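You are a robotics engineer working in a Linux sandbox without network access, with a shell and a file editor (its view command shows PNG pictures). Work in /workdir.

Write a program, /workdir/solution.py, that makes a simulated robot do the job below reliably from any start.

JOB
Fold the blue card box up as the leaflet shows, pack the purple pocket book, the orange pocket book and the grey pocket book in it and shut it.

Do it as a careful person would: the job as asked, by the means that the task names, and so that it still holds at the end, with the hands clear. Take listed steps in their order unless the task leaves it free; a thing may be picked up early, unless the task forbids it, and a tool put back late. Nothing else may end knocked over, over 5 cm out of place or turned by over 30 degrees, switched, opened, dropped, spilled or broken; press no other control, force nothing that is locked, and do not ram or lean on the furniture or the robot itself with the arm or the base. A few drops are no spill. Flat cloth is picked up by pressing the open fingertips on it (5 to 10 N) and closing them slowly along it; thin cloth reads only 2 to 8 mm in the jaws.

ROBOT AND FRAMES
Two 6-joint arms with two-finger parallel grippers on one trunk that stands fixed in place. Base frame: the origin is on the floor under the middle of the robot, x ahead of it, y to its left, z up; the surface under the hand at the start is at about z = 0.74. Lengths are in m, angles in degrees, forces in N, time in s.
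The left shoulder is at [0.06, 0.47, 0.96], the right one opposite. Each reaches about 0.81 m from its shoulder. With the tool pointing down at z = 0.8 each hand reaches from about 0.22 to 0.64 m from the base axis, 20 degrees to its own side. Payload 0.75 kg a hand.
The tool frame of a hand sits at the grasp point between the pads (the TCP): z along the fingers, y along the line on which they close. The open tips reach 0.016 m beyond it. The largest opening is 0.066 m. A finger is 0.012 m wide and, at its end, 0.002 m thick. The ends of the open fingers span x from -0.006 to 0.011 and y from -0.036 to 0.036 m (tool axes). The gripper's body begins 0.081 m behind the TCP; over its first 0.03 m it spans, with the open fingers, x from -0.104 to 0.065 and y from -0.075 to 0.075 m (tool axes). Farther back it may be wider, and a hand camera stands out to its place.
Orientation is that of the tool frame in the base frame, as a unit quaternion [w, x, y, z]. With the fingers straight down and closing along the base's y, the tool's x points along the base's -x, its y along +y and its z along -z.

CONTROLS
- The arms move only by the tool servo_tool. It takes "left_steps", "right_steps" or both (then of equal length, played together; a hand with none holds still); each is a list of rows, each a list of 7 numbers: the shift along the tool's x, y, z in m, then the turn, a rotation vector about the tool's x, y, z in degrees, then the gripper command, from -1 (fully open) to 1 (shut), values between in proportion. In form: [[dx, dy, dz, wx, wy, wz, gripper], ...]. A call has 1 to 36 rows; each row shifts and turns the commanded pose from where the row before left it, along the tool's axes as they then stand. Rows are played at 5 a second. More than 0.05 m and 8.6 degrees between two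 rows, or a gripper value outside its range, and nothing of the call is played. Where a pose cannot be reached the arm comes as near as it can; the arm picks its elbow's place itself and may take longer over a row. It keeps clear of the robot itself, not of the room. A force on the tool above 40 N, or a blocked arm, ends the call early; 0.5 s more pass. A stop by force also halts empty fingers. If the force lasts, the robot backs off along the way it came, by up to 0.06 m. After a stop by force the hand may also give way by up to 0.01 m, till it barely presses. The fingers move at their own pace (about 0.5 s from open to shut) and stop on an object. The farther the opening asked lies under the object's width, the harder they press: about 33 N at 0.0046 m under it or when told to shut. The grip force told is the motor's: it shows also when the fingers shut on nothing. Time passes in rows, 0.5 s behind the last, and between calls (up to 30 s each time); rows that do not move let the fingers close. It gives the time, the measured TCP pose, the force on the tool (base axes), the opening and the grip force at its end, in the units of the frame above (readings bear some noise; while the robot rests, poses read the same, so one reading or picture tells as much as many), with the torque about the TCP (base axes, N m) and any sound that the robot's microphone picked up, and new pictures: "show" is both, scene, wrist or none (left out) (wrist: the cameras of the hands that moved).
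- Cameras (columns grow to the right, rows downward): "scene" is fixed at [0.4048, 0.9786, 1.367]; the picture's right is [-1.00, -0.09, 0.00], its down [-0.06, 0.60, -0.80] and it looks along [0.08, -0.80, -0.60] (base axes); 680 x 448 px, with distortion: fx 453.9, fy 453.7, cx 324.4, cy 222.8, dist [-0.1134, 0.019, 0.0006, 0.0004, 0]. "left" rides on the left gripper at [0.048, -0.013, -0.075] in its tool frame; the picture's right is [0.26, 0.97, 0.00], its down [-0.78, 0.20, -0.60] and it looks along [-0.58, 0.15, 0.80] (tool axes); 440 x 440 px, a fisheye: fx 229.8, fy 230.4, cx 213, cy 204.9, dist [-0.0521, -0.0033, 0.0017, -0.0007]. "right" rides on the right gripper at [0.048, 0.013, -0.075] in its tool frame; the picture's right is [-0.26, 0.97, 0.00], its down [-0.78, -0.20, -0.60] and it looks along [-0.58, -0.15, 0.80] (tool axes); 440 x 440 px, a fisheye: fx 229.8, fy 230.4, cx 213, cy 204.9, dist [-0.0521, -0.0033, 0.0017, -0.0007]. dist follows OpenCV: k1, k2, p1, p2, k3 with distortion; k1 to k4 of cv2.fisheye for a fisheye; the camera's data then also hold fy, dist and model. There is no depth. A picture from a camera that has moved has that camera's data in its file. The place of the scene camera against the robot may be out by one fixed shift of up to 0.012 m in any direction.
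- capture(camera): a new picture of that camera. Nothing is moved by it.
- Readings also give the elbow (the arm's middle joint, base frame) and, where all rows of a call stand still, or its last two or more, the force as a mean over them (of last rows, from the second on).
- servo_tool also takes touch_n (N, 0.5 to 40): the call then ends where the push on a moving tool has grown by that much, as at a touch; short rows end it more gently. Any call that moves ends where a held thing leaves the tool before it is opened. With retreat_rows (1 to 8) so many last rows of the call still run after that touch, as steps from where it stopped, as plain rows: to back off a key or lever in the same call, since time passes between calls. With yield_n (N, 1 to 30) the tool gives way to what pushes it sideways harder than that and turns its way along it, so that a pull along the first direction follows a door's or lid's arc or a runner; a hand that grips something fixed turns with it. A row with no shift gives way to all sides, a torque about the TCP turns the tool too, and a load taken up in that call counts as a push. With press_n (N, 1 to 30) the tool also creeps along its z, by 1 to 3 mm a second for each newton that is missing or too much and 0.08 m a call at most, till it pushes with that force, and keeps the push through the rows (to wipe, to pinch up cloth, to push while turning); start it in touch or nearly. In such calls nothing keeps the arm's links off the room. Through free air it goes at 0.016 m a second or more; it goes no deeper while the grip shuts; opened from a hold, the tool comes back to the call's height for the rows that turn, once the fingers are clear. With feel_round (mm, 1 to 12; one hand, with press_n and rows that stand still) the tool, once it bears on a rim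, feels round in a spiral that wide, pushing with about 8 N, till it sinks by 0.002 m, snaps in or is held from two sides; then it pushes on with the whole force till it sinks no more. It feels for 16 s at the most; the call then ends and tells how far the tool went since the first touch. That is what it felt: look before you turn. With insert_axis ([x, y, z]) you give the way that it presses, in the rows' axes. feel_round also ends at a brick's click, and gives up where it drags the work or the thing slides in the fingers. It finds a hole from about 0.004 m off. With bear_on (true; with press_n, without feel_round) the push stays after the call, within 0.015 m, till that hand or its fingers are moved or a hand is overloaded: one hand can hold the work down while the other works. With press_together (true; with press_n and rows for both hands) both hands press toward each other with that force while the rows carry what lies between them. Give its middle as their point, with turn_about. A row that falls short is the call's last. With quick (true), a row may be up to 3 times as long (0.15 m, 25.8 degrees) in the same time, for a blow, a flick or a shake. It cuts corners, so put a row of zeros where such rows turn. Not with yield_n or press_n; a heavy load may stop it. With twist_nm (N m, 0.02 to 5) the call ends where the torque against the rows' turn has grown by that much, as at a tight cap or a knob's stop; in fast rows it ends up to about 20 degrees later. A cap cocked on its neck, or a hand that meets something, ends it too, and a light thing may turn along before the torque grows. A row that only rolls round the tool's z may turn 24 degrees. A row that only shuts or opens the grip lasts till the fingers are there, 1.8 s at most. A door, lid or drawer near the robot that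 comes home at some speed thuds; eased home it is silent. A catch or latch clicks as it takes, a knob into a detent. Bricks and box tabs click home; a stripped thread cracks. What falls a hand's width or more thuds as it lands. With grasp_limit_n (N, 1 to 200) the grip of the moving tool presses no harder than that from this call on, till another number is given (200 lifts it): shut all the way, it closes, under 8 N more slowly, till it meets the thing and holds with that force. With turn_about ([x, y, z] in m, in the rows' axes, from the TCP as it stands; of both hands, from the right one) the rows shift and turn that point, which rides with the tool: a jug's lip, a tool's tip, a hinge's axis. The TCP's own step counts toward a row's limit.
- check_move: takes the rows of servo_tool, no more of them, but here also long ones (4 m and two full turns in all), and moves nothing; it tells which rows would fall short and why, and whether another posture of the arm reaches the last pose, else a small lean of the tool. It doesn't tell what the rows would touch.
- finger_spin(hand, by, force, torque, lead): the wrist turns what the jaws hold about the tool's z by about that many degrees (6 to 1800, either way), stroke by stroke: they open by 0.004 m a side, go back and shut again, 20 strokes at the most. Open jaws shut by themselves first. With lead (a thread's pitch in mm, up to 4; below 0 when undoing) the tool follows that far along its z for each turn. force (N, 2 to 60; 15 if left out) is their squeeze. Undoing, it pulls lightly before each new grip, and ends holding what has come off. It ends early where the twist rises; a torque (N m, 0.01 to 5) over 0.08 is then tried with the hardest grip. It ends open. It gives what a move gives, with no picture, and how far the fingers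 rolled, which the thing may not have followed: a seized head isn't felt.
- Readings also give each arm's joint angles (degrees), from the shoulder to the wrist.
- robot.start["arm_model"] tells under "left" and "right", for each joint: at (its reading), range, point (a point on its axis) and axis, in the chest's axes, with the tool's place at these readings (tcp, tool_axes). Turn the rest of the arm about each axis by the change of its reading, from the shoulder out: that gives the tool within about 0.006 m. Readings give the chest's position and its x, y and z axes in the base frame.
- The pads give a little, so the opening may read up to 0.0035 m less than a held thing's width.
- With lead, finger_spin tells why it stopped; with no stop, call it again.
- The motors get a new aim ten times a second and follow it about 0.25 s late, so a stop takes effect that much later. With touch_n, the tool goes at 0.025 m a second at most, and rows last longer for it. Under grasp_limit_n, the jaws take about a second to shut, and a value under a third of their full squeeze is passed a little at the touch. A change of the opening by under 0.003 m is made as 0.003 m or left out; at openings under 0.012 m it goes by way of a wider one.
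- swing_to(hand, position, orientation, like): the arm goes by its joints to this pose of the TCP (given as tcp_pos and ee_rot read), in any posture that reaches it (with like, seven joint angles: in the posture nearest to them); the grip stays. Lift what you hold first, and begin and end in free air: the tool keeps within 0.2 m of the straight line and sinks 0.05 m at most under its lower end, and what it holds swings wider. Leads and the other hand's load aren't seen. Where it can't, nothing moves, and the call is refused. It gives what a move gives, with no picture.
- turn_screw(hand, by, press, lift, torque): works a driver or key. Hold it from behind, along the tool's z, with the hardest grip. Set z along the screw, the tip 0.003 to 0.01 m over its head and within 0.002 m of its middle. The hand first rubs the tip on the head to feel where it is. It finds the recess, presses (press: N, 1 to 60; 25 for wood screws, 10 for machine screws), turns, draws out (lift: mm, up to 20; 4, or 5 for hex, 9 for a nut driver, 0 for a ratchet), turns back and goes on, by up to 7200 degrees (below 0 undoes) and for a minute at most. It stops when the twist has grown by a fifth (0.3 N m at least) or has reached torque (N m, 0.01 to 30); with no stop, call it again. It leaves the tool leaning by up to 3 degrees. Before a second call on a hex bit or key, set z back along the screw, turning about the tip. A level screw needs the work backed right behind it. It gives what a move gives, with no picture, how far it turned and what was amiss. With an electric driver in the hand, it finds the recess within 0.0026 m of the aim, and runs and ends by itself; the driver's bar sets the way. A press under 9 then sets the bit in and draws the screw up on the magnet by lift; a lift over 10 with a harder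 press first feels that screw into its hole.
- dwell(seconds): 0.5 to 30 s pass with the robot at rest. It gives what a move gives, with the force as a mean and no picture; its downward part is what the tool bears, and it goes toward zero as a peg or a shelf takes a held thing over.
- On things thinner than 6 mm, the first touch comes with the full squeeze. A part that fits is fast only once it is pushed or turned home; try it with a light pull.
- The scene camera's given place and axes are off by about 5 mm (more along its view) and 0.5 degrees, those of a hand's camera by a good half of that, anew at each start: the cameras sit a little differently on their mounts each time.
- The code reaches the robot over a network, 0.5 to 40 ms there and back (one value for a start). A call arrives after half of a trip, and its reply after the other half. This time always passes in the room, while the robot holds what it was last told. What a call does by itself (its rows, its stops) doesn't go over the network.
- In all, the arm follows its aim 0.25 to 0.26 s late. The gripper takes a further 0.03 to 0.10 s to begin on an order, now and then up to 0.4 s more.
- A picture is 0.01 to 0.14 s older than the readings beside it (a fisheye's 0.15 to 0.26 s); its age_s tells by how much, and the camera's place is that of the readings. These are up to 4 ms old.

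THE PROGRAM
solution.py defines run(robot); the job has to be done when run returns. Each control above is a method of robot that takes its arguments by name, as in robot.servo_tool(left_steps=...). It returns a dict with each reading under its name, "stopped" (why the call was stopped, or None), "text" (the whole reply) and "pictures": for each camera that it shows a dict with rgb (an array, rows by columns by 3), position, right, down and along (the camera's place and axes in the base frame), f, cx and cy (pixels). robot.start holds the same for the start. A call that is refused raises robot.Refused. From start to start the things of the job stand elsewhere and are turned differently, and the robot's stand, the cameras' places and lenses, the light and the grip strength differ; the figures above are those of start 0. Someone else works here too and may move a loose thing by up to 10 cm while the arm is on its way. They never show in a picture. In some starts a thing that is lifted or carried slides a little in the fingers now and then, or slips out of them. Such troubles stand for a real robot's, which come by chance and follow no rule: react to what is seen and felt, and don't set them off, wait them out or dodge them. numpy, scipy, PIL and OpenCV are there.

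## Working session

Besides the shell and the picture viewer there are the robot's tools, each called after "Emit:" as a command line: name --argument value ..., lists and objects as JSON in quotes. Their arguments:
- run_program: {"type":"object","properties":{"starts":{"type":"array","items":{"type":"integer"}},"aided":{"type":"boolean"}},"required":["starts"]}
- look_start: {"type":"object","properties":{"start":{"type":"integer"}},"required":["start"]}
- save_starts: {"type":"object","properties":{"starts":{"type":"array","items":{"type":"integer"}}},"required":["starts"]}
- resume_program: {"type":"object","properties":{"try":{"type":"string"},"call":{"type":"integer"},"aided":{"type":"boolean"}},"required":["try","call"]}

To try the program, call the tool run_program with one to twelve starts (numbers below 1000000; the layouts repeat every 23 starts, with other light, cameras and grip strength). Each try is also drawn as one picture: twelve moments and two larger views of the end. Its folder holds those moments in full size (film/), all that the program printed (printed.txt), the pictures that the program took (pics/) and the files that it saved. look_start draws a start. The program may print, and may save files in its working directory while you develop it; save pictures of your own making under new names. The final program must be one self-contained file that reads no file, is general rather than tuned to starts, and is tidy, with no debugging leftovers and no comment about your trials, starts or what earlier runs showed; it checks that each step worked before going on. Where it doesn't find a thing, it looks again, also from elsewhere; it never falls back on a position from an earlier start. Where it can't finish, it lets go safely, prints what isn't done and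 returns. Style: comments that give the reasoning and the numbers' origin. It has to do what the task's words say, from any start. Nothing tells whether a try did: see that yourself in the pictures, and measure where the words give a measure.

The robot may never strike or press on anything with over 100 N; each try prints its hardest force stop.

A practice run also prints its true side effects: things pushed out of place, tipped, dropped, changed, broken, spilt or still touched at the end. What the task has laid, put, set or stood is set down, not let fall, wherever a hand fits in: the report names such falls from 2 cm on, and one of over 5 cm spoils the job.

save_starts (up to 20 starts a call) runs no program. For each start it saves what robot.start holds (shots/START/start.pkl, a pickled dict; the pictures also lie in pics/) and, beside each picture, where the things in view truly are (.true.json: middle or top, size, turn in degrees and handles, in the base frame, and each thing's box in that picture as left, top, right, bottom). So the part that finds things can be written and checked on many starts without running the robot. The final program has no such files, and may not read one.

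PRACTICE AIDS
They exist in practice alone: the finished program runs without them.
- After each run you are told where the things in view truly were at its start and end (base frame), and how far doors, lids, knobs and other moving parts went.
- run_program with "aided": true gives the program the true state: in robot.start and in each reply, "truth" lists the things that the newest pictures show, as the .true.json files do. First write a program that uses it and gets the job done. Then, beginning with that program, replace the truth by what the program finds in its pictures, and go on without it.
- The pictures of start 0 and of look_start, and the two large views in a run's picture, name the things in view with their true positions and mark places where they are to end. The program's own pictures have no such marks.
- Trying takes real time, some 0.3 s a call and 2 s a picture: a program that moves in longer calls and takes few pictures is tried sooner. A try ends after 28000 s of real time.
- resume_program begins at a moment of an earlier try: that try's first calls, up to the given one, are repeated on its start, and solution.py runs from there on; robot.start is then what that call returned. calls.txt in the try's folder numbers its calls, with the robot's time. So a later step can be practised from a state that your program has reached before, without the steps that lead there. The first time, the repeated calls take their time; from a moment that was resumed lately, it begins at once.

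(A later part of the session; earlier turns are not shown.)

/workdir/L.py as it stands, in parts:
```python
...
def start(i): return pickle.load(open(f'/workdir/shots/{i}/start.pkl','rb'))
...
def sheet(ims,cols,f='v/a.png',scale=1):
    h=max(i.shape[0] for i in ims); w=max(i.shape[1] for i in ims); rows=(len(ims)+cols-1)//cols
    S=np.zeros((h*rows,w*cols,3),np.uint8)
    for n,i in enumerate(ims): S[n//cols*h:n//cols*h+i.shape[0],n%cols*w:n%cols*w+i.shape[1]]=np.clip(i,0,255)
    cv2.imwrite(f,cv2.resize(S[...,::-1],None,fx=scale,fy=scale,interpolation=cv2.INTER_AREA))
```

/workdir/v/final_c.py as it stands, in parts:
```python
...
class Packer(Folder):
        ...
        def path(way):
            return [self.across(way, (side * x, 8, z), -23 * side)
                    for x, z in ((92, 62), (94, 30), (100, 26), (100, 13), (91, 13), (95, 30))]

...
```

Emit:
run_program --starts '[92,93,94,95,96,97,98,99,100,101,103,106]'

```text
start 92: the program ran to its end; ended at 1779 s after 1053 calls; force stops 0; side effects: none; picture: runs/099_start92/film.png
truly, at the start (base frame, m): blue card box middle [0.435, 0.38, 0.741], turned -69.0 degrees; purple pocket book middle [0.607, 0.123, 0.748], turned 177.0 degrees; blue card box inside top [0.437, 0.38, 0.743], turned -69.0 degrees; orange pocket book middle [0.441, 0.113, 0.748], turned -138.0 degrees; grey pocket book middle [0.369, -0.145, 0.748], turned 179.0 degrees; letter i block middle [0.288, -0.001, 0.752], turned -83.0 degrees; blue card box right front ear middle [0.398, 0.226, 0.741], turned to -0.0 degrees (shut 90.0, open 0.0); blue card box front wall middle [0.352, 0.348, 0.741], turned to -0.0 degrees (shut 90.0, open 0.0); blue card box back wall middle [0.517, 0.411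, 0.741], turned to -0.0 degrees (shut 90.0, open 0.0); blue card box wall top middle [0.327, 0.338, 0.741], turned to -0.0 degrees (shut 90.0, open 0.0); blue card box left side middle [0.388, 0.502, 0.741], turned to 0.0 degrees (shut 90.0, open 0.0); letter r block middle [0.521, -0.162, 0.752], turned -91.0 degrees; blue card box inner wall middle [0.302, 0.329, 0.741], turned to -0.0 degrees (shut 90.0, open 0.0); blue card box right side middle [0.482, 0.258, 0.741], turned to 0.0 degrees (shut 90.0, open 0.0); blue card box left front ear middle [0.304, 0.469, 0.741], turned to -0.0 degrees (shut 90.0, open 0.0); blue card box left back ear middle [0.47, 0.533, 0.741], turned to 0.0 degrees (shut 90.0, open 0.0)
truly, at the end (base frame, m): blue card box inside top [0.341, 0.242, 0.743], turned -78.0 degrees; blue card box left lid wing middle [0.324, 0.342, 0.769], turned to 91.8 degrees (shut 90.0, open 0.0); blue card box left side middle [0.318, 0.345, 0.766], turned to 90.7 degrees (shut 90.0, open 0.0); blue card box lid middle [0.346, 0.243, 0.787], turned to 95.2 degrees (shut 90.0, open 0.0); blue card box wall top middle [0.279, 0.229, 0.789], turned to 93.2 degrees (shut 90.0, open 0.0); blue card box inner wall middle [0.283, 0.23, 0.766], turned to 85.9 degrees (shut 90.0, open 0.0); blue card box lid flap middle [0.288, 0.231, 0.764], turned to 84.4 degrees (shut 90.0, open 0.0); blue card box front wall middle [0.276, 0.228, 0.766], turned to 89.4 degrees (shut 90.0, open 0.0); blue card box back wall middle [0.403, 0.254, 0.766], turned to 87.6 degrees (shut 90.0, open 0.0); iron type frame middle [0.574, -0.314, 0.75], turned -92.0 degrees; blue card box right lid wing middle [0.365, 0.142, 0.769], turned to 90.0 degrees (shut 90.0, open 0.0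); blue card box right side middle [0.361, 0.137, 0.766], turned to 89.8 degrees (shut 90.0, open 0.0)
truly, parts that move: blue card box right front ear turns from 90 (shut) to 0 (open) degrees: -0 at the start, -39.9 to 151.3 on the way, 89.6 at the end; blue card box front wall turns from 90 (shut) to 0 (open) degrees: -0 at the start, -0.1 to 90.6 on the way, 89.4 at the end; blue card box back wall turns from 90 (shut) to 0 (open) degrees: -0 at the start, -0.6 to 90.5 on the way, 87.6 at the end; blue card box wall top turns from 90 (shut) to 0 (open) degrees: -0 at the start, -0 to 134.2 on the way, 93.2 at the end; blue card box left side turns from 90 (shut) to 0 (open) degrees: 0 at the start, 0 to 157.2 on the way, 90.7 at the end; blue card box inner wall turns from 90 (shut) to 0 (open) degrees: -0 at the start, -1.1 to 109.6 on the way, 85.9 at the end; blue card box right side turns from 90 (shut) to 0 (open) degrees: 0 at the start, 0 to 151.7 on the way, 89.8 at the end; blue card box left front ear turns from 90 (shut) to 0 (open) degrees: -0 at the start, -66.7 to 149.4 on the way, 89.6 at the end

start 93: the program ran to its end; ended at 2029 s after 1176 calls; force stops 0; side effects: none; picture: runs/099_start93/film.png
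truly, at the start (base frame, m): blue card box middle [0.404, 0.332, 0.741], turned -99.0 degrees; purple pocket book middle [0.639, 0.091, 0.748], turned -102.0 degrees; blue card box inside top [0.406, 0.332, 0.743], turned -99.0 degrees; orange pocket book middle [0.553, -0.004, 0.748], turned 118.0 degrees; grey pocket book middle [0.328, -0.136, 0.748], turned 23.0 degrees; letter i block middle [0.315, -0.02, 0.752], turned -81.0 degrees; blue card box back wall middle [0.491, 0.318, 0.741], turned to -0.0 degrees (shut 90.0, open 0.0); blue card box front wall middle [0.317, 0.346, 0.741], turned to -0.0 degrees (shut 90.0, open 0.0); blue card box right side middle [0.383, 0.203, 0.741], turned to 0.0 degrees (shut 90.0, open 0.0); blue card box wall top middle [0.29, 0.351, 0.741], turned to -0.0 degrees (shut 90.0, open 0.0); blue card box right back ear middle [0.47, 0.19, 0.741], turned to 0.0 degrees (shut 90.0, open 0.0); blue card box right front ear middle [0.295, 0.218, 0.741], turned to -0.0 degrees (shut 90.0, open 0.0); blue card box left side middle [0.425, 0.461, 0.741], turned to 0.0 degrees (shut 90.0, open 0.0); blue card box inner wall middle [0.263, 0.355, 0.741], turned to -0.0 degrees (shut 90.0, open 0.0); blue card box lid middle [0.573, 0.305, 0.741], turned to -0.0 degrees (shut 90.0, open 0.0); blue card box left back ear middle [0.511, 0.447, 0.741], turned to 0.0 degrees (shut 90.0, open 0.0)
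truly, at the end (base frame, m): blue card box inside top [0.348, 0.236, 0.743], turned -77.0 degrees; blue card box left lid wing middle [0.329, 0.336, 0.77], turned to 89.6 degrees (shut 90.0, open 0.0); blue card box left side middle [0.323, 0.339, 0.766], turned to 90.6 degrees (shut 90.0, open 0.0); blue card box lid middle [0.353, 0.237, 0.788], turned to 94.2 degrees (shut 90.0, open 0.0); blue card box wall top middle [0.287, 0.222, 0.789], turned to 93.5 degrees (shut 90.0, open 0.0); blue card box lid flap middle [0.295, 0.224, 0.766], turned to 85.5 degrees (shut 90.0, open 0.0); blue card box inner wall middle [0.291, 0.223, 0.766], turned to 85.7 degrees (shut 90.0, open 0.0); blue card box front wall middle [0.284, 0.222, 0.766], turned to 89.4 degrees (shut 90.0, open 0.0); blue card box back wall middle [0.41, 0.25, 0.766], turned to 87.5 degrees (shut 90.0, open 0.0); blue card box right side middle [0.37, 0.133, 0.766], turned to 91.4 degrees (shut 90.0, open 0.0)
truly, parts that move: blue card box back wall turns from 90 (shut) to 0 (open) degrees: -0 at the start, -0.6 to 90.5 on the way, 87.5 at the end; blue card box front wall turns from 90 (shut) to 0 (open) degrees: -0 at the start, -0.1 to 90.5 on the way, 89.4 at the end; blue card box right side turns from 90 (shut) to 0 (open) degrees: 0 at the start, 0 to 158.5 on the way, 91.4 at the end; blue card box wall top turns from 90 (shut) to 0 (open) degrees: -0 at the start, -0 to 139.3 on the way, 93.5 at the end; blue card box right back ear turns from 90 (shut) to 0 (open) degrees: 0 at the start, -70.7 to 151.2 on the way, 89.5 at the end; blue card box right front ear turns from 90 (shut) to 0 (open) degrees: -0 at the start, -70.8 to 151.1 on the way, 89.6 at the end; blue card box left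 side turns from 90 (shut) to 0 (open) degrees: 0 at the start, 0 to 157.1 on the way, 90.6 at the end; blue card box inner wall turns from 90 (shut) to 0 (open) degrees: -0 at the start, -1.4 to 110.3 on the way, 85.7 at the end

start 94: the program ran to its end; ended at 1731 s after 1017 calls; force stops 1, the hardest at 40 N; side effects: none; picture: runs/099_start94/film.png
truly, at the start (base frame, m): blue card box middle [0.442, 0.254, 0.741], turned -82.0 degrees; purple pocket book middle [0.52, 0.003, 0.748], turned 72.0 degrees; blue card box inside top [0.443, 0.254, 0.743], turned -82.0 degrees; orange pocket book middle [0.408, -0.166, 0.748], turned 148.0 degrees; grey pocket book middle [0.356, 0.0, 0.748], turned -76.0 degrees; letter i block middle [0.285, -0.087, 0.752], turned -82.0 degrees; blue card box front wall middle [0.354, 0.242, 0.741], turned to -0.0 degrees (shut 90.0, open 0.0); blue card box wall top middle [0.327, 0.238, 0.741], turned to -0.0 degrees (shut 90.0, open 0.0); blue card box inner wall middle [0.301, 0.234, 0.741], turned to -0.0 degrees (shut 90.0, open 0.0); blue card box right front ear middle [0.371, 0.112, 0.741], turned to -0.0 degrees (shut 90.0, open 0.0); blue card box right side middle [0.46, 0.125, 0.741], turned to 0.0 degrees (shut 90.0, open 0.0); blue card box left front ear middle [0.335, 0.371, 0.741], turned to -0.0 degrees (shut 90.0, open 0.0); blue card box back wall middle [0.529, 0.266, 0.741], turned to -0.0 degrees (shut 90.0, open 0.0); letter r block middle [0.523, -0.24, 0.752], turned -90.0 degrees; blue card box left side middle [0.424, 0.384, 0.741], turned to 0.0 degrees (shut 90.0, open 0.0); blue card box right back ear middle [0.547, 0.137, 0.741], turned to 0.0 degrees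 (shut 90.0, open 0.0)
truly, at the end (base frame, m): blue card box inside top [0.345, 0.229, 0.743], turned -83.0 degrees; blue card box left lid wing middle [0.337, 0.33, 0.771], turned to 90.9 degrees (shut 90.0, open 0.0); blue card box left side middle [0.332, 0.334, 0.766], turned to 91.2 degrees (shut 90.0, open 0.0); blue card box wall top middle [0.283, 0.222, 0.789], turned to 94.7 degrees (shut 90.0, open 0.0); blue card box lid middle [0.351, 0.229, 0.788], turned to 93.5 degrees (shut 90.0, open 0.0); blue card box lid flap middle [0.291, 0.223, 0.768], turned to 86.1 degrees (shut 90.0, open 0.0); blue card box inner wall middle [0.287, 0.222, 0.765], turned to 84.5 degrees (shut 90.0, open 0.0); blue card box front wall middle [0.28, 0.221, 0.766], turned to 89.4 degrees (shut 90.0, open 0.0); blue card box back wall middle [0.408, 0.236, 0.766], turned to 87.4 degrees (shut 90.0, open 0.0); iron type frame middle [0.582, -0.39, 0.75], turned -91.0 degrees; letter r block middle [0.523, -0.24, 0.752], turned -90.0 degrees; blue card box right side middle [0.356, 0.123, 0.766], turned to 90.9 degrees (shut 90.0, open 0.0)
truly, parts that move: blue card box front wall turns from 90 (shut) to 0 (open) degrees: -0 at the start, -0.1 to 90.5 on the way, 89.4 at the end; blue card box wall top turns from 90 (shut) to 0 (open) degrees: -0 at the start, -0 to 140.7 on the way, 94.7 at the end; blue card box inner wall turns from 90 (shut) to 0 (open) degrees: -0 at the start, -1.3 to 109.4 on the way, 84.5 at the end; blue card box right front ear turns from 90 (shut) to 0 (open) degrees: -0 at the start, -57.2 to 150.3 on the way, 89.6 at the end; blue card box right side turns from 90 (shut) to 0 (open) degrees: 0 at the start, 0 to 156.7 on the way, 90.9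 at the end; blue card box left front ear turns from 90 (shut) to 0 (open) degrees: -0 at the start, -62.3 to 148 on the way, 89.6 at the end; blue card box back wall turns from 90 (shut) to 0 (open) degrees: -0 at the start, -0.7 to 90.5 on the way, 87.4 at the end; blue card box left side turns from 90 (shut) to 0 (open) degrees: 0 at the start, 0 to 155.7 on the way, 91.2 at the end

start 95: the program ran to its end; ended at 1525 s after 867 calls; force stops 0; side effects: pocket book purple on the floor; pocket book grey on the floor; picture: runs/099_start95/film.png
truly, at the start (base frame, m): blue card box middle [0.443, 0.251, 0.741], turned -75.0 degrees; purple pocket book middle [0.375, 0.045, 0.748], turned 65.0 degrees; blue card box inside top [0.445, 0.251, 0.743], turned -75.0 degrees; orange pocket book middle [0.491, 0.015, 0.748], turned 159.0 degrees; grey pocket book middle [0.587, -0.202, 0.748], turned 128.0 degrees; letter i block middle [0.343, -0.133, 0.752], turned -86.0 degrees; blue card box front wall middle [0.358, 0.227, 0.741], turned to -0.0 degrees (shut 90.0, open 0.0); blue card box wall top middle [0.332, 0.22, 0.741], turned to -0.0 degrees (shut 90.0, open 0.0); blue card box inner wall middle [0.306, 0.213, 0.741], turned to -0.0 degrees (shut 90.0, open 0.0); blue card box left front ear middle [0.322, 0.353, 0.741], turned to -0.0 degrees (shut 90.0, open 0.0); blue card box right front ear middle [0.391, 0.101, 0.741], turned to -0.0 degrees (shut 90.0, open 0.0); blue card box left side middle [0.409, 0.377, 0.741], turned to 0.0 degrees (shut 90.0, open 0.0); blue card box right side middle [0.478, 0.125, 0.741], turned to 0.0 degrees (shut 90.0, open 0.0); blue card box back wall middle [0.528, 0.274, 0.741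], turned to -0.0 degrees (shut 90.0, open 0.0); blue card box left back ear middle [0.493, 0.4, 0.741], turned to 0.0 degrees (shut 90.0, open 0.0); blue card box right back ear middle [0.562, 0.148, 0.741], turned to 0.0 degrees (shut 90.0, open 0.0)
truly, at the end (base frame, m): blue card box middle [0.016, 0.352, 0.071], turned -71.0 degrees; orange pocket book middle [0.127, 0.188, 0.054], turned 86.0 degrees; letter r block middle [0.568, -0.304, 0.752], turned -94.0 degrees; iron type frame middle [0.614, -0.459, 0.75], turned -95.0 degrees; letter i block middle [0.343, -0.133, 0.752], turned -86.0 degrees
truly, parts that move: blue card box front wall turns from 90 (shut) to 0 (open) degrees: -0 at the start, -0.1 to 89.9 on the way, 89.4 at the end; blue card box wall top turns from 90 (shut) to 0 (open) degrees: -0 at the start, -0 to 137.9 on the way, 92.8 at the end; blue card box inner wall turns from 90 (shut) to 0 (open) degrees: -0 at the start, -1.1 to 108.9 on the way, 86.4 at the end; blue card box left front ear turns from 90 (shut) to 0 (open) degrees: -0 at the start, -59.7 to 148.5 on the way, 89.6 at the end; blue card box right front ear turns from 90 (shut) to 0 (open) degrees: -0 at the start, -71.3 to 151 on the way, 89.6 at the end; blue card box left side turns from 90 (shut) to 0 (open) degrees: 0 at the start, 0 to 155.1 on the way, 90.6 at the end; blue card box right side turns from 90 (shut) to 0 (open) degrees: 0 at the start, 0 to 158.7 on the way, 91.2 at the end; blue card box back wall turns from 90 (shut) to 0 (open) degrees: -0 at the start, -2.1 to 1.5 on the way, -2.1 at the end
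Gave up: the box does not look as it should. Not done: fold the lid's wings and flap, shut the lid.

start 96: the program ran to its end; ended at 2019 s after 1163 calls; force stops 0; side effects: none; picture: runs/099_start96/film.png
truly, at the start (base frame, m): blue card box middle [0.367, 0.157, 0.741], turned -74.0 degrees; purple pocket book middle [0.413, -0.101, 0.748], turned 72.0 degrees; blue card box inside top [0.369, 0.157, 0.743], turned -74.0 degrees; orange pocket book middle [0.335, -0.221, 0.748], turned 152.0 degrees; grey pocket book middle [0.337, -0.456, 0.748], turned 105.0 degrees; blue card box front wall middle [0.283, 0.132, 0.741], turned to -0.0 degrees (shut 90.0, open 0.0); blue card box right side middle [0.404, 0.031, 0.741], turned to 0.0 degrees (shut 90.0, open 0.0); blue card box right front ear middle [0.318, 0.006, 0.741], turned to -0.0 degrees (shut 90.0, open 0.0); blue card box wall top middle [0.256, 0.124, 0.741], turned to -0.0 degrees (shut 90.0, open 0.0); blue card box inner wall middle [0.231, 0.117, 0.741], turned to -0.0 degrees (shut 90.0, open 0.0); letter i block middle [0.245, -0.217, 0.752], turned -88.0 degrees; blue card box back wall middle [0.452, 0.182, 0.741], turned to -0.0 degrees (shut 90.0, open 0.0); blue card box right back ear middle [0.488, 0.056, 0.741], turned to 0.0 degrees (shut 90.0, open 0.0); blue card box left side middle [0.33, 0.282, 0.741], turned to 0.0 degrees (shut 90.0, open 0.0); blue card box left front ear middle [0.244, 0.257, 0.741], turned to -0.0 degrees (shut 90.0, open 0.0); blue card box lid middle [0.532, 0.205, 0.741], turned to -0.0 degrees (shut 90.0, open 0.0)
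truly, at the end (base frame, m): blue card box inside top [0.34, 0.219, 0.743], turned -77.0 degrees; blue card box left lid wing middle [0.321, 0.319, 0.77], turned to 91.1 degrees (shut 90.0, open 0.0); blue card box left side middle [0.315, 0.322, 0.766], turned to 90.3 degrees (shut 90.0, open 0.0); letter r block middle [0.466, -0.393, 0.752], turned -95.0 degrees; blue card box lid middle [0.345, 0.22, 0.788], turned to 94.2 degrees (shut 90.0, open 0.0); blue card box wall top middle [0.279, 0.205, 0.789], turned to 94.9 degrees (shut 90.0, open 0.0); iron type frame middle [0.509, -0.549, 0.75], turned -97.0 degrees; blue card box lid flap middle [0.287, 0.207, 0.766], turned to 85.0 degrees (shut 90.0, open 0.0); blue card box inner wall middle [0.283, 0.206, 0.765], turned to 84.6 degrees (shut 90.0, open 0.0); blue card box front wall middle [0.276, 0.204, 0.766], turned to 89.5 degrees (shut 90.0, open 0.0); blue card box back wall middle [0.402, 0.233, 0.766], turned to 87.5 degrees (shut 90.0, open 0.0); letter i block middle [0.245, -0.217, 0.752], turned -88.0 degrees; star block middle [0.536, -0.401, 0.752], turned -94.0 degrees; letter i block middle [0.605, -0.409, 0.752], turned -95.0 degrees; blue card box right lid wing middle [0.366, 0.12, 0.77], turned to 87.8 degrees (shut 90.0, open 0.0)
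truly, parts that move: blue card box front wall turns from 90 (shut) to 0 (open) degrees: -0 at the start, -0.1 to 90.7 on the way, 89.5 at the end; blue card box right side turns from 90 (shut) to 0 (open) degrees: 0 at the start, 0 to 153 on the way, 89.8 at the end; blue card box right front ear turns from 90 (shut) to 0 (open) degrees: -0 at the start, -49.4 to 151.1 on the way, 89.6 at the end; blue card box wall top turns from 90 (shut) to 0 (open) degrees: -0 at the start, -0 to 140.7 on the way, 94.9 at the end; blue card box inner wall turns from 90 (shut) to 0 (open) degrees: -0 at the start, -1.1 to 109.9 on the way, 84.6 at the end; blue card box back wall turns from 90 (shut) to 0 (open) degrees: -0 at the start, -0.6 to 90.5 on the way, 87.5 at the end; blue card box right back ear turns from 90 (shut) to 0 (open) degrees: 0 at the start, -49.4 to 150.7 on the way, 89.4 at the end; blue card box left side turns from 90 (shut) to 0 (open) degrees: 0 at the start, -0.1 to 157.8 on the way, 90.3 at the end

start 97: the program ran to its end; ended at 1777 s after 1023 calls; force stops 0; side effects: none; picture: runs/099_start97/film.png
truly, at the start (base frame, m): blue card box middle [0.381, 0.413, 0.741], turned -109.0 degrees; purple pocket book middle [0.481, 0.163, 0.748], turned -104.0 degrees; blue card box inside top [0.383, 0.413, 0.743], turned -109.0 degrees; orange pocket book middle [0.403, 0.042, 0.748], turned 153.0 degrees; grey pocket book middle [0.42, -0.129, 0.748], turned 119.0 degrees; letter i block middle [0.304, -0.028, 0.752], turned -76.0 degrees; blue card box right side middle [0.338, 0.29, 0.741], turned to 0.0 degrees (shut 90.0, open 0.0); blue card box right back ear middle [0.421, 0.262, 0.741], turned to 0.0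 degrees (shut 90.0, open 0.0); blue card box right front ear middle [0.253, 0.319, 0.741], turned to -0.0 degrees (shut 90.0, open 0.0); blue card box back wall middle [0.464, 0.385, 0.741], turned to -0.0 degrees (shut 90.0, open 0.0); blue card box front wall middle [0.298, 0.442, 0.741], turned to -0.0 degrees (shut 90.0, open 0.0); blue card box wall top middle [0.272, 0.451, 0.741], turned to -0.0 degrees (shut 90.0, open 0.0); blue card box inner wall middle [0.246, 0.46, 0.741], turned to -0.0 degrees (shut 90.0, open 0.0); letter r block middle [0.556, -0.157, 0.752], turned -84.0 degrees; blue card box right lid wing middle [0.507, 0.244, 0.741], turned to 0.0 degrees (shut 90.0, open 0.0); blue card box lid middle [0.543, 0.358, 0.741], turned to -0.0 degrees (shut 90.0, open 0.0)
truly, at the end (base frame, m): blue card box inside top [0.339, 0.225, 0.743], turned -79.0 degrees; blue card box left lid wing middle [0.322, 0.326, 0.772], turned to 87.8 degrees (shut 90.0, open 0.0); blue card box left side middle [0.317, 0.329, 0.766], turned to 89.9 degrees (shut 90.0, open 0.0); blue card box lid middle [0.344, 0.226, 0.789], turned to 92.8 degrees (shut 90.0, open 0.0); blue card box wall top middle [0.277, 0.213, 0.789], turned to 94.9 degrees (shut 90.0, open 0.0); blue card box lid flap middle [0.286, 0.214, 0.769], turned to 86.8 degrees (shut 90.0, open 0.0); blue card box inner wall middle [0.281, 0.213, 0.765], turned to 84.2 degrees (shut 90.0, open 0.0); blue card box front wall middle [0.274, 0.212, 0.766], turned to 89.4 degrees (shut 90.0, open 0.0); blue card box back wall middle [0.401, 0.237, 0.766], turned to 87.4 degrees (shut 90.0, open 0.0)
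truly, parts that move: blue card box right side turns from 90 (shut) to 0 (open) degrees: 0 at the start, 0 to 154.2 on the way, 90.5 at the end; blue card box right back ear turns from 90 (shut) to 0 (open) degrees: 0 at the start, -56.8 to 151.3 on the way, 89.4 at the end; blue card box right front ear turns from 90 (shut) to 0 (open) degrees: -0 at the start, -56.9 to 150.8 on the way, 89.6 at the end; blue card box back wall turns from 90 (shut) to 0 (open) degrees: -0 at the start, -0.7 to 90.5 on the way, 87.4 at the end; blue card box front wall turns from 90 (shut) to 0 (open) degrees: -0 at the start, -0.1 to 90.6 on the way, 89.4 at the end; blue card box wall top turns from 90 (shut) to 0 (open) degrees: -0 at the start, -0 to 137.9 on the way, 94.9 at the end; blue card box inner wall turns from 90 (shut) to 0 (open) degrees: -0 at the start, -1.1 to 110.1 on the way, 84.2 at the end; blue card box right lid wing turns from 90 (shut) to 0 (open) degrees: 0 at the start, 0 to 155.8 on the way, 90.4 at the end

start 98: the program ran to its end; ended at 1675 s after 978 calls; force stops 0; side effects: none; picture: runs/099_start98/film.png
truly, at the start (base frame, m): blue card box middle [0.373, 0.402, 0.741], turned -73.0 degrees; purple pocket book middle [0.421, 0.092, 0.748], turned -57.0 degrees; blue card box inside top [0.375, 0.402, 0.743], turned -73.0 degrees; orange pocket book middle [0.274, 0.116, 0.748], turned 25.0 degrees; grey pocket book middle [0.387, -0.136, 0.748], turned 162.0 degrees; letter i block middle [0.277, -0.029, 0.752], turned -76.0 degrees; blue card box right front ear middle [0.326, 0.25, 0.741], turned to -0.0 degrees (shut 90.0, open 0.0); blue card box left side middle [0.335, 0.527, 0.741], turned to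 0.0 degrees (shut 90.0, open 0.0); blue card box right side middle [0.412, 0.277, 0.741], turned to 0.0 degrees (shut 90.0, open 0.0); blue card box front wall middle [0.289, 0.376, 0.741], turned to -0.0 degrees (shut 90.0, open 0.0); blue card box back wall middle [0.458, 0.428, 0.741], turned to -0.0 degrees (shut 90.0, open 0.0); blue card box left front ear middle [0.249, 0.5, 0.741], turned to -0.0 degrees (shut 90.0, open 0.0); blue card box left back ear middle [0.419, 0.552, 0.741], turned to 0.0 degrees (shut 90.0, open 0.0); blue card box wall top middle [0.263, 0.368, 0.741], turned to -0.0 degrees (shut 90.0, open 0.0); blue card box inner wall middle [0.237, 0.36, 0.741], turned to -0.0 degrees (shut 90.0, open 0.0); letter r block middle [0.529, -0.158, 0.752], turned -84.0 degrees
truly, at the end (base frame, m): blue card box inside top [0.33, 0.19, 0.743], turned -70.0 degrees; blue card box left lid wing middle [0.298, 0.287, 0.771], turned to 88.0 degrees (shut 90.0, open 0.0); blue card box left side middle [0.293, 0.29, 0.766], turned to 89.7 degrees (shut 90.0, open 0.0); blue card box lid middle [0.336, 0.192, 0.789], turned to 92.9 degrees (shut 90.0, open 0.0); blue card box wall top middle [0.271, 0.169, 0.789], turned to 94.2 degrees (shut 90.0, open 0.0); blue card box back wall middle [0.39, 0.211, 0.766], turned to 87.4 degrees (shut 90.0, open 0.0); blue card box lid flap middle [0.279, 0.171, 0.769], turned to 86.6 degrees (shut 90.0, open 0.0); blue card box inner wall middle [0.275, 0.17, 0.765], turned to 85.0 degrees (shut 90.0, open 0.0); blue card box front wall middle [0.268, 0.167, 0.766], turned to 89.4 degrees (shut 90.0, open 0.0)
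truly, parts that move: blue card box right front ear turns from 90 (shut) to 0 (open) degrees: -0 at the start, -71 to 151.6 on the way, 89.6 at the end; blue card box left side turns from 90 (shut) to 0 (open) degrees: 0 at the start, 0 to 156.7 on the way, 89.7 at the end; blue card box right side turns from 90 (shut) to 0 (open) degrees: 0 at the start, 0 to 158.5 on the way, 91 at the end; blue card box front wall turns from 90 (shut) to 0 (open) degrees: -0 at the start, -0.1 to 90.5 on the way, 89.4 at the end; blue card box back wall turns from 90 (shut) to 0 (open) degrees: -0 at the start, -1 to 90.5 on the way, 87.4 at the end; blue card box left front ear turns from 90 (shut) to 0 (open) degrees: -0 at the start, -65.3 to 152 on the way, 89.6 at the end; blue card box left back ear turns from 90 (shut) to 0 (open) degrees: 0 at the start, -65.2 to 142.3 on the way, 89.4 at the end; blue card box wall top turns from 90 (shut) to 0 (open) degrees: -0 at the start, -0 to 138.5 on the way, 94.2 at the end

start 99: the program ran to its end; ended at 1859 s after 1103 calls; force stops 0; side effects: none; picture: runs/099_start99/film.png
truly, at the start (base frame, m): blue card box middle [0.369, 0.185, 0.741], turned -92.0 degrees; purple pocket book middle [0.474, -0.189, 0.748], turned 77.0 degrees; blue card box inside top [0.37, 0.185, 0.743], turned -92.0 degrees; orange pocket book middle [0.512, -0.097, 0.748], turned -109.0 degrees; grey pocket book middle [0.293, -0.083, 0.748], turned -123.0 degrees; letter i block middle [0.269, -0.209, 0.752], turned -84.0 degrees; blue card box front wall middle [0.28, 0.188, 0.741], turned to -0.0 degrees (shut 90.0, open 0.0); blue card box wall top middle [0.253, 0.189, 0.741], turned to -0.0 degrees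 (shut 90.0, open 0.0); blue card box right side middle [0.365, 0.055, 0.741], turned to 0.0 degrees (shut 90.0, open 0.0); blue card box right front ear middle [0.275, 0.058, 0.741], turned to -0.0 degrees (shut 90.0, open 0.0); blue card box inner wall middle [0.226, 0.19, 0.741], turned to -0.0 degrees (shut 90.0, open 0.0); blue card box back wall middle [0.457, 0.182, 0.741], turned to -0.0 degrees (shut 90.0, open 0.0); blue card box right back ear middle [0.452, 0.052, 0.741], turned to 0.0 degrees (shut 90.0, open 0.0); blue card box left side middle [0.373, 0.316, 0.741], turned to 0.0 degrees (shut 90.0, open 0.0); blue card box left front ear middle [0.283, 0.319, 0.741], turned to -0.0 degrees (shut 90.0, open 0.0); blue card box left back ear middle [0.461, 0.313, 0.741], turned to 0.0 degrees (shut 90.0, open 0.0)
truly, at the end (base frame, m): blue card box inside top [0.339, 0.194, 0.743], turned -72.0 degrees; blue card box left lid wing middle [0.31, 0.292, 0.771], turned to 88.3 degrees (shut 90.0, open 0.0); blue card box left side middle [0.305, 0.295, 0.766], turned to 90.4 degrees (shut 90.0, open 0.0); letter r block middle [0.502, -0.369, 0.752], turned -91.0 degrees; blue card box lid middle [0.344, 0.196, 0.788], turned to 93.5 degrees (shut 90.0, open 0.0); blue card box wall top middle [0.279, 0.175, 0.789], turned to 94.8 degrees (shut 90.0, open 0.0); letter i block middle [0.269, -0.209, 0.752], turned -84.0 degrees; blue card box back wall middle [0.399, 0.213, 0.766], turned to 87.4 degrees (shut 90.0, open 0.0); iron type frame middle [0.556, -0.521, 0.75], turned -93.0 degrees; blue card box lid flap middle [0.287, 0.177, 0.768], turned to 86.1 degrees (shut 90.0, open 0.0); blue card box inner wall middle [0.283, 0.176, 0.765], turned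 to 84.3 degrees (shut 90.0, open 0.0); blue card box front wall middle [0.276, 0.174, 0.766], turned to 89.4 degrees (shut 90.0, open 0.0); star block middle [0.572, -0.372, 0.752], turned -90.0 degrees
truly, parts that move: blue card box front wall turns from 90 (shut) to 0 (open) degrees: -0 at the start, -0.1 to 90 on the way, 89.4 at the end; blue card box wall top turns from 90 (shut) to 0 (open) degrees: -0 at the start, -0 to 139.7 on the way, 94.8 at the end; blue card box right side turns from 90 (shut) to 0 (open) degrees: 0 at the start, 0 to 158.4 on the way, 90 at the end; blue card box right front ear turns from 90 (shut) to 0 (open) degrees: -0 at the start, -70.4 to 151.1 on the way, 89.6 at the end; blue card box inner wall turns from 90 (shut) to 0 (open) degrees: -0 at the start, -1.2 to 108.9 on the way, 84.3 at the end; blue card box back wall turns from 90 (shut) to 0 (open) degrees: -0 at the start, -0.6 to 90.5 on the way, 87.4 at the end; blue card box right back ear turns from 90 (shut) to 0 (open) degrees: 0 at the start, -70.3 to 151.8 on the way, 89.4 at the end; blue card box left side turns from 90 (shut) to 0 (open) degrees: 0 at the start, 0 to 157.3 on the way, 90.4 at the end

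start 100: the program ran to its end; ended at 1986 s after 1164 calls; force stops 0; side effects: none; picture: runs/099_start100/film.png
truly, at the start (base frame, m): blue card box middle [0.47, 0.047, 0.741], turned 66.0 degrees; purple pocket book middle [0.59, -0.184, 0.748], turned 111.0 degrees; blue card box inside top [0.469, 0.047, 0.743], turned 66.0 degrees; orange pocket book middle [0.402, -0.191, 0.748], turned 105.0 degrees; grey pocket book middle [0.325, -0.317, 0.748], turned 49.0 degrees; blue card box back wall middle [0.39, 0.083, 0.741], turned to -0.0 degrees (shut 90.0, open 0.0); blue card box lid middle [0.314, 0.117, 0.741], turned to -0.0 degrees (shut 90.0, open 0.0); blue card box left lid wing middle [0.262, 0.009, 0.741], turned to 0.0 degrees (shut 90.0, open 0.0); blue card box left back ear middle [0.337, -0.036, 0.741], turned to 0.0 degrees (shut 90.0, open 0.0); blue card box lid flap middle [0.242, 0.149, 0.741], turned to 0.0 degrees (shut 90.0, open 0.0); blue card box right lid wing middle [0.36, 0.227, 0.741], turned to 0.0 degrees (shut 90.0, open 0.0); blue card box right back ear middle [0.443, 0.202, 0.741], turned to 0.0 degrees (shut 90.0, open 0.0); blue card box left side middle [0.417, -0.073, 0.741], turned to 0.0 degrees (shut 90.0, open 0.0); blue card box right side middle [0.524, 0.166, 0.741], turned to 0.0 degrees (shut 90.0, open 0.0); blue card box front wall middle [0.551, 0.011, 0.741], turned to -0.0 degrees (shut 90.0, open 0.0); letter i block middle [0.28, -0.232, 0.752], turned -81.0 degrees
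truly, at the end (base frame, m): blue card box inside top [0.323, 0.152, 0.743], turned -67.0 degrees; blue card box left lid wing middle [0.286, 0.247, 0.769], turned to 90.2 degrees (shut 90.0, open 0.0); blue card box left side middle [0.28, 0.249, 0.766], turned to 90.5 degrees (shut 90.0, open 0.0); letter i block middle [0.28, -0.232, 0.752], turned -81.0 degrees; letter r block middle [0.52, -0.383, 0.752], turned -89.0 degrees; blue card box lid middle [0.327, 0.154, 0.787], turned to 94.6 degrees (shut 90.0, open 0.0); blue card box back wall middle [0.381, 0.177, 0.766], turned to 87.5 degrees (shut 90.0, open 0.0); blue card box wall top middle [0.265, 0.128, 0.789], turned to 94.6 degrees (shut 90.0, open 0.0); iron type frame middle [0.579, -0.533, 0.75], turned -90.0 degrees; blue card box lid flap middle [0.272, 0.131, 0.765], turned to 84.7 degrees (shut 90.0, open 0.0); blue card box inner wall middle [0.268, 0.129, 0.765], turned to 84.8 degrees (shut 90.0, open 0.0); blue card box front wall middle [0.262, 0.127, 0.766], turned to 89.4 degrees (shut 90.0, open 0.0); star block middle [0.59, -0.383, 0.752], turned -88.0 degrees
truly, parts that move: blue card box back wall turns from 90 (shut) to 0 (open) degrees: -0 at the start, -0.7 to 90.5 on the way, 87.5 at the end; blue card box lid turns from 90 (shut) to 0 (open) degrees: -0 at the start, -0.1 to 94.6 on the way, 94.6 at the end; blue card box left lid wing turns from 90 (shut) to 0 (open) degrees: 0 at the start, 0 to 157.2 on the way, 90.2 at the end; blue card box left back ear turns from 90 (shut) to 0 (open) degrees: 0 at the start, -68 to 151.9 on the way, 89.4 at the end; blue card box lid flap turns from 90 (shut) to 0 (open) degrees: 0 at the start, 0 to 107.9 on the way, 84.7 at the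 end; blue card box right lid wing turns from 90 (shut) to 0 (open) degrees: 0 at the start, 0 to 156.4 on the way, 90.4 at the end; blue card box right back ear turns from 90 (shut) to 0 (open) degrees: 0 at the start, -48.3 to 152 on the way, 89.4 at the end; blue card box left side turns from 90 (shut) to 0 (open) degrees: 0 at the start, 0 to 158.4 on the way, 90.5 at the end

start 101: the program ran to its end; ended at 1666 s after 956 calls; force stops 0; side effects: none; picture: runs/099_start101/film.png
truly, at the start (base frame, m): blue card box middle [0.41, 0.228, 0.741], turned -70.0 degrees; purple pocket book middle [0.328, -0.074, 0.748], turned -123.0 degrees; blue card box inside top [0.412, 0.229, 0.743], turned -70.0 degrees; orange pocket book middle [0.619, -0.175, 0.748], turned -118.0 degrees; grey pocket book middle [0.451, -0.253, 0.748], turned -32.0 degrees; blue card box front wall middle [0.327, 0.198, 0.741], turned to -0.0 degrees (shut 90.0, open 0.0); blue card box wall top middle [0.302, 0.189, 0.741], turned to -0.0 degrees (shut 90.0, open 0.0); blue card box right side middle [0.455, 0.105, 0.741], turned to 0.0 degrees (shut 90.0, open 0.0); blue card box back wall middle [0.493, 0.258, 0.741], turned to -0.0 degrees (shut 90.0, open 0.0); blue card box inner wall middle [0.276, 0.179, 0.741], turned to -0.0 degrees (shut 90.0, open 0.0); blue card box right front ear middle [0.37, 0.075, 0.741], turned to -0.0 degrees (shut 90.0, open 0.0); blue card box right back ear middle [0.537, 0.135, 0.741], turned to 0.0 degrees (shut 90.0, open 0.0); blue card box left side middle [0.366, 0.351, 0.741], turned to 0.0 degrees (shut 90.0, open 0.0); blue card box left front ear middle [0.281, 0.32, 0.741], turned to -0.0 degrees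 (shut 90.0, open 0.0); letter i block middle [0.293, -0.22, 0.752], turned -76.0 degrees; blue card box left back ear middle [0.448, 0.381, 0.741], turned to 0.0 degrees (shut 90.0, open 0.0)
truly, at the end (base frame, m): blue card box middle [0.329, 0.218, 0.741], turned -79.0 degrees; blue card box inside top [0.331, 0.219, 0.743], turned -79.0 degrees; blue card box left lid wing middle [0.314, 0.32, 0.771], turned to 88.4 degrees (shut 90.0, open 0.0); blue card box left side middle [0.309, 0.323, 0.766], turned to 90.4 degrees (shut 90.0, open 0.0); blue card box lid middle [0.336, 0.22, 0.788], turned to 93.7 degrees (shut 90.0, open 0.0); blue card box wall top middle [0.269, 0.207, 0.789], turned to 94.4 degrees (shut 90.0, open 0.0); blue card box lid flap middle [0.277, 0.208, 0.768], turned to 85.1 degrees (shut 90.0, open 0.0); letter i block middle [0.293, -0.22, 0.752], turned -76.0 degrees; blue card box inner wall middle [0.273, 0.208, 0.765], turned to 85.5 degrees (shut 90.0, open 0.0); blue card box front wall middle [0.266, 0.206, 0.766], turned to 89.5 degrees (shut 90.0, open 0.0); blue card box back wall middle [0.393, 0.231, 0.766], turned to 87.4 degrees (shut 90.0, open 0.0); letter r block middle [0.546, -0.347, 0.752], turned -84.0 degrees; iron type frame middle [0.62, -0.491, 0.75], turned -85.0 degrees
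truly, parts that move: blue card box front wall turns from 90 (shut) to 0 (open) degrees: -0 at the start, -0.1 to 90.6 on the way, 89.5 at the end; blue card box wall top turns from 90 (shut) to 0 (open) degrees: -0 at the start, -0 to 125.1 on the way, 94.4 at the end; blue card box right side turns from 90 (shut) to 0 (open) degrees: 0 at the start, 0 to 159.6 on the way, 90.3 at the end; blue card box back wall turns from 90 (shut) to 0 (open) degrees: -0 at the start, -0.7 to 90.5 on the way, 87.4 at the end; blue card box inner wall turns from 90 (shut) to 0 (open) degrees: -0 at the start, -0.1 to 110.3 on the way, 85.5 at the end; blue card box right front ear turns from 90 (shut) to 0 (open) degrees: -0 at the start, -74.4 to 151.8 on the way, 89.6 at the end; blue card box right back ear turns from 90 (shut) to 0 (open) degrees: 0 at the start, -74.4 to 152.3 on the way, 89.4 at the end; blue card box left side turns from 90 (shut) to 0 (open) degrees: 0 at the start, 0 to 158 on the way, 90.4 at the end

start 103: the program ran to its end; ended at 1861 s after 1073 calls; force stops 0; side effects: none; picture: runs/099_start103/film.png
truly, at the start (base frame, m): blue card box middle [0.353, 0.349, 0.741], turned -107.0 degrees; purple pocket book middle [0.349, 0.001, 0.748], turned -69.0 degrees; blue card box inside top [0.355, 0.348, 0.743], turned -107.0 degrees; orange pocket book middle [0.529, 0.073, 0.748], turned -164.0 degrees; grey pocket book middle [0.424, -0.194, 0.748], turned -90.0 degrees; letter i block middle [0.295, -0.07, 0.752], turned -75.0 degrees; blue card box front wall middle [0.269, 0.374, 0.741], turned to -0.0 degrees (shut 90.0, open 0.0); blue card box wall top middle [0.242, 0.382, 0.741], turned to -0.0 degrees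 (shut 90.0, open 0.0); blue card box inner wall middle [0.217, 0.389, 0.741], turned to -0.0 degrees (shut 90.0, open 0.0); blue card box back wall middle [0.438, 0.323, 0.741], turned to -0.0 degrees (shut 90.0, open 0.0); blue card box left side middle [0.391, 0.474, 0.741], turned to 0.0 degrees (shut 90.0, open 0.0); blue card box left front ear middle [0.304, 0.499, 0.741], turned to -0.0 degrees (shut 90.0, open 0.0); blue card box right side middle [0.316, 0.223, 0.741], turned to 0.0 degrees (shut 90.0, open 0.0); blue card box right front ear middle [0.23, 0.249, 0.741], turned to -0.0 degrees (shut 90.0, open 0.0); blue card box left back ear middle [0.475, 0.449, 0.741], turned to 0.0 degrees (shut 90.0, open 0.0); blue card box right back ear middle [0.4, 0.199, 0.741], turned to 0.0 degrees (shut 90.0, open 0.0)
truly, at the end (base frame, m): blue card box inside top [0.346, 0.226, 0.743], turned -83.0 degrees; blue card box left side middle [0.332, 0.331, 0.766], turned to 90.8 degrees (shut 90.0, open 0.0); blue card box left lid wing middle [0.337, 0.326, 0.768], turned to 94.9 degrees (shut 90.0, open 0.0); blue card box wall top middle [0.284, 0.218, 0.789], turned to 94.9 degrees (shut 90.0, open 0.0); blue card box lid middle [0.352, 0.226, 0.786], turned to 95.6 degrees (shut 90.0, open 0.0); blue card box inner wall middle [0.288, 0.218, 0.765], turned to 84.4 degrees (shut 90.0, open 0.0); blue card box front wall middle [0.281, 0.217, 0.766], turned to 89.4 degrees (shut 90.0, open 0.0); blue card box lid flap middle [0.292, 0.219, 0.763], turned to 83.9 degrees (shut 90.0, open 0.0); blue card box back wall middle [0.409, 0.234, 0.766], turned to 87.6 degrees (shut 90.0, open 0.0); blue card box right side middle [0.358, 0.12, 0.766], turned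 to 90.7 degrees (shut 90.0, open 0.0)
truly, parts that move: blue card box front wall turns from 90 (shut) to 0 (open) degrees: -0 at the start, -0.1 to 90.5 on the way, 89.4 at the end; blue card box wall top turns from 90 (shut) to 0 (open) degrees: -0 at the start, -0 to 137 on the way, 94.9 at the end; blue card box inner wall turns from 90 (shut) to 0 (open) degrees: -0 at the start, -1.1 to 109.4 on the way, 84.4 at the end; blue card box back wall turns from 90 (shut) to 0 (open) degrees: -0 at the start, -0.7 to 90.5 on the way, 87.6 at the end; blue card box left side turns from 90 (shut) to 0 (open) degrees: 0 at the start, 0 to 156.9 on the way, 90.8 at the end; blue card box left front ear turns from 90 (shut) to 0 (open) degrees: -0 at the start, -65.7 to 151.3 on the way, 89.6 at the end; blue card box right side turns from 90 (shut) to 0 (open) degrees: 0 at the start, 0 to 158.7 on the way, 90.7 at the end; blue card box right front ear turns from 90 (shut) to 0 (open) degrees: -0 at the start, -71.7 to 151.1 on the way, 89.6 at the end

start 106: the program ran to its end; ended at 1664 s after 975 calls; force stops 0; side effects: none; picture: runs/099_start106/film.png
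truly, at the start (base frame, m): blue card box middle [0.425, 0.301, 0.741], turned 73.0 degrees; purple pocket book middle [0.338, 0.038, 0.748], turned 99.0 degrees; blue card box inside top [0.424, 0.301, 0.743], turned 73.0 degrees; orange pocket book middle [0.564, -0.091, 0.748], turned -144.0 degrees; grey pocket book middle [0.414, -0.266, 0.748], turned 4.0 degrees; blue card box left side middle [0.388, 0.176, 0.741], turned to 0.0 degrees (shut 90.0, open 0.0); blue card box left back ear middle [0.304, 0.201, 0.741], turned to 0.0 degrees (shut 90.0, open 0.0); letter i block middle [0.303, -0.101, 0.752], turned -78.0 degrees; blue card box back wall middle [0.341, 0.326, 0.741], turned to -0.0 degrees (shut 90.0, open 0.0); blue card box left front ear middle [0.474, 0.15, 0.741], turned to -0.0 degrees (shut 90.0, open 0.0); blue card box left lid wing middle [0.224, 0.236, 0.741], turned to 0.0 degrees (shut 90.0, open 0.0); blue card box front wall middle [0.51, 0.276, 0.741], turned to -0.0 degrees (shut 90.0, open 0.0); blue card box lid middle [0.261, 0.35, 0.741], turned to -0.0 degrees (shut 90.0, open 0.0); blue card box wall top middle [0.536, 0.268, 0.741], turned to -0.0 degrees (shut 90.0, open 0.0); blue card box inner wall middle [0.562, 0.26, 0.741], turned to -0.0 degrees (shut 90.0, open 0.0); blue card box lid flap middle [0.186, 0.372, 0.741], turned to -0.0 degrees (shut 90.0, open 0.0)
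truly, at the end (base frame, m): blue card box inside top [0.34, 0.223, 0.743], turned -82.0 degrees; blue card box left lid wing middle [0.328, 0.324, 0.771], turned to 90.8 degrees (shut 90.0, open 0.0); blue card box left side middle [0.323, 0.328, 0.766], turned to 90.3 degrees (shut 90.0, open 0.0); blue card box lid middle [0.345, 0.224, 0.788], turned to 93.7 degrees (shut 90.0, open 0.0); blue card box wall top middle [0.277, 0.214, 0.789], turned to 94.1 degrees (shut 90.0, open 0.0); blue card box lid flap middle [0.286, 0.215, 0.767], turned to 86.0 degrees (shut 90.0, open 0.0); blue card box inner wall middle [0.281, 0.215, 0.765], turned to 85.0 degrees (shut 90.0, open 0.0); blue card box front wall middle [0.274, 0.214, 0.766], turned to 89.4 degrees (shut 90.0, open 0.0); blue card box back wall middle [0.402, 0.232, 0.766], turned to 87.4 degrees (shut 90.0, open 0.0); blue card box right lid wing middle [0.357, 0.123, 0.771], turned to 91.4 degrees (shut 90.0, open 0.0); blue card box right side middle [0.353, 0.117, 0.766], turned to 89.7 degrees (shut 90.0, open 0.0)
truly, parts that move: blue card box left side turns from 90 (shut) to 0 (open) degrees: 0 at the start, 0 to 158.5 on the way, 90.3 at the end; blue card box left back ear turns from 90 (shut) to 0 (open) degrees: 0 at the start, -70.6 to 152.6 on the way, 89.4 at the end; blue card box back wall turns from 90 (shut) to 0 (open) degrees: -0 at the start, -0.6 to 90.5 on the way, 87.4 at the end; blue card box left front ear turns from 90 (shut) to 0 (open) degrees: -0 at the start, -70.6 to 149.7 on the way, 89.6 at the end; blue card box left lid wing turns from 90 (shut) to 0 (open) degrees: 0 at the start, 0 to 157.9 on the way, 90.8 at the end; blue card box front wall turns from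 90 (shut) to 0 (open) degrees: -0 at the start, -0.1 to 91.1 on the way, 89.4 at the end; blue card box lid turns from 90 (shut) to 0 (open) degrees: -0 at the start, -0.1 to 93.7 on the way, 93.7 at the end; blue card box wall top turns from 90 (shut) to 0 (open) degrees: -0 at the start, -0 to 142.4 on the way, 94.1 at the end
```

```bash
cd /workdir; tail -45 runs/099_start95/calls.txt | awk '{printf "%s:%s ",$1,$2}'; ls runs/099_start95/pics/*.png | sed 's/.*\///' | sort -n | tail -14 | tr '\n' ' '; ls runs/099_start95/film; cat > w5.py <<'E'
from L import *
import os
fs=sorted(glob.glob('runs/099_start95/pics/*.png'),key=lambda f:int(os.path.basename(f).split('_')[0]))[-8:]
sheet([cv2.imread(f)[...,::-1] for f in fs],4,scale=0.9)
E
python3 w5.py
```

```text
823:1445.6 824:1447.5 825:1448.3 826:1452.0 827:1454.1 828:1460.6 829:1463.2 830:1465.4 831:1467.0 832:1467.9 833:1469.3 834:1470.0 835:1470.8 836:1474.8 837:1476.5 838:1477.3 839:1478.0 840:1478.7 841:1479.9 842:1481.0 843:1481.8 844:1482.9 845:1484.5 846:1485.4 847:1486.1 848:1486.9 849:1487.6 850:1489.4 851:1490.3 852:1497.3 853:1501.0 854:1504.5 855:1505.9 856:1508.1 857:1509.6 858:1510.6 859:1511.7 860:1512.5 861:1513.2 862:1514.7 863:1515.5 864:1520.0 865:1520.8 866:1521.5 867:1524.8 731_right.png 736_left.png 751_left.png 754_left.png 767_left.png 781_left.png 808_left.png 834_left.png 852_left.png 879_left.png 899_left.png 925_left.png 927_left.png 930_left.png 00_0s.png
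01_43s.png
02_96s.png
03_143s.png
04_225s.png
05_346s.png
06_530s.png
07_696s.png
08_861s.png
09_1012s.png
10_1251s.png
11_1525s.png
```

View /workdir/v/a.png

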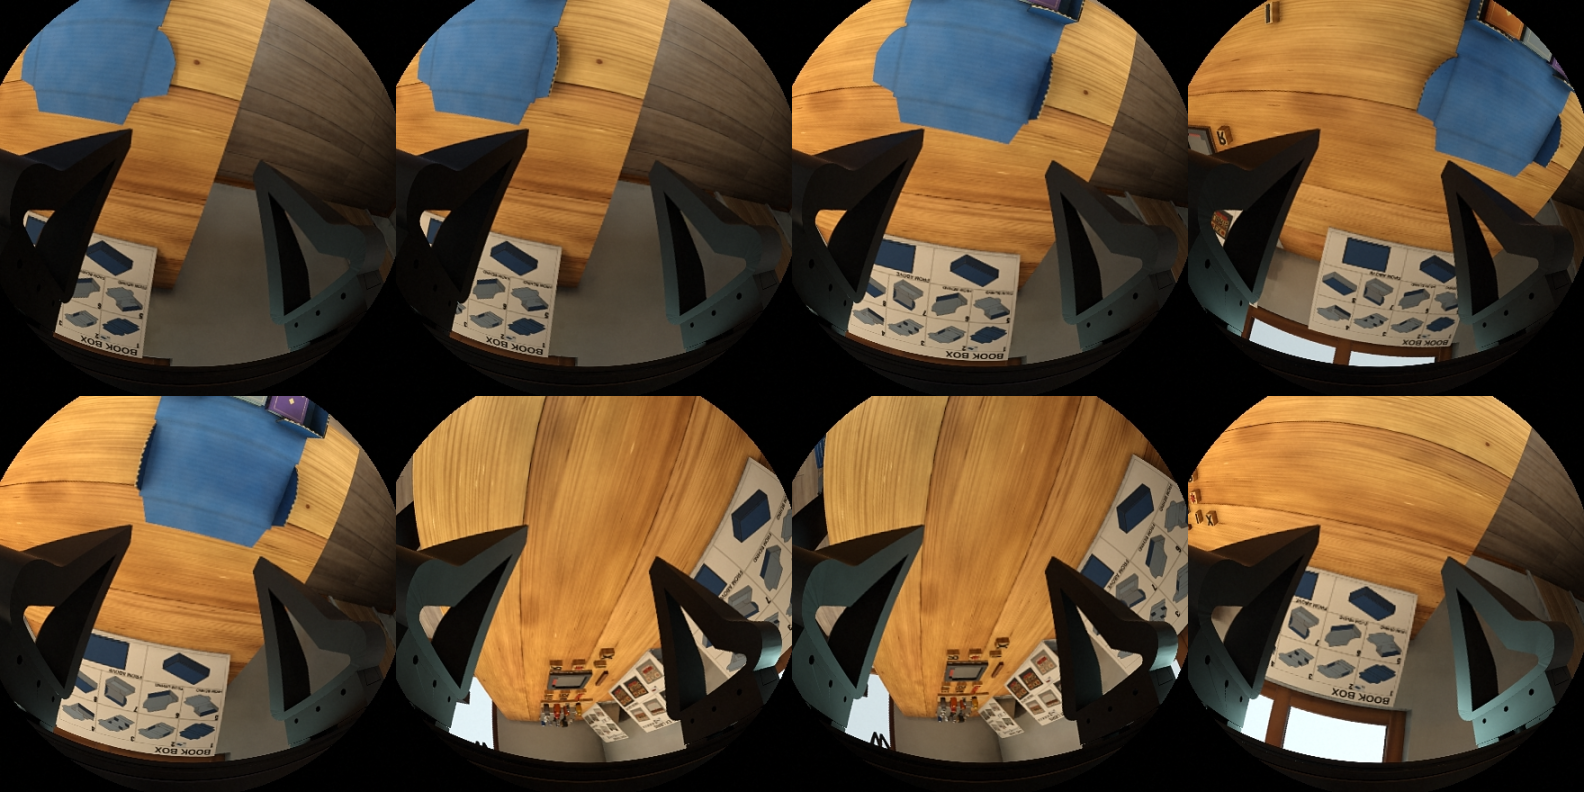

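```bash
cd /workdir && cat > solution.py <<'E'
def run(robot):
    r = robot.capture(camera="scene")
    print(robot.start["text"][:420])
    print([(t["name"][-12:], t["centre"], t.get("yaw")) for t in r["truth"] if t["name"] == "blue card box"])
E
sed -n 820,856p runs/099_start95/calls.txt | awk '{printf "%s:%s:%s ",$1,$2,substr($4,1,2)}'
```

```text
820:1442.8:se 821:1443.5:se 822:1444.9:se 823:1445.6:se 824:1447.5:se 825:1448.3:se 826:1452.0:se 827:1454.1:se 828:1460.6:dw 829:1463.2:se 830:1465.4:se 831:1467.0:se 832:1467.9:se 833:1469.3:se 834:1470.0:se 835:1470.8:se 836:1474.8:se 837:1476.5:se 838:1477.3:se 839:1478.0:se 840:1478.7:se 841:1479.9:se 842:1481.0:se 843:1481.8:se 844:1482.9:se 845:1484.5:se 846:1485.4:se 847:1486.1:se 848:1486.9:se 849:1487.6:se 850:1489.4:se 851:1490.3:se 852:1497.3:se 853:1501.0:se 854:1504.5:dw 855:1505.9:se 856:1508.1:se 
```

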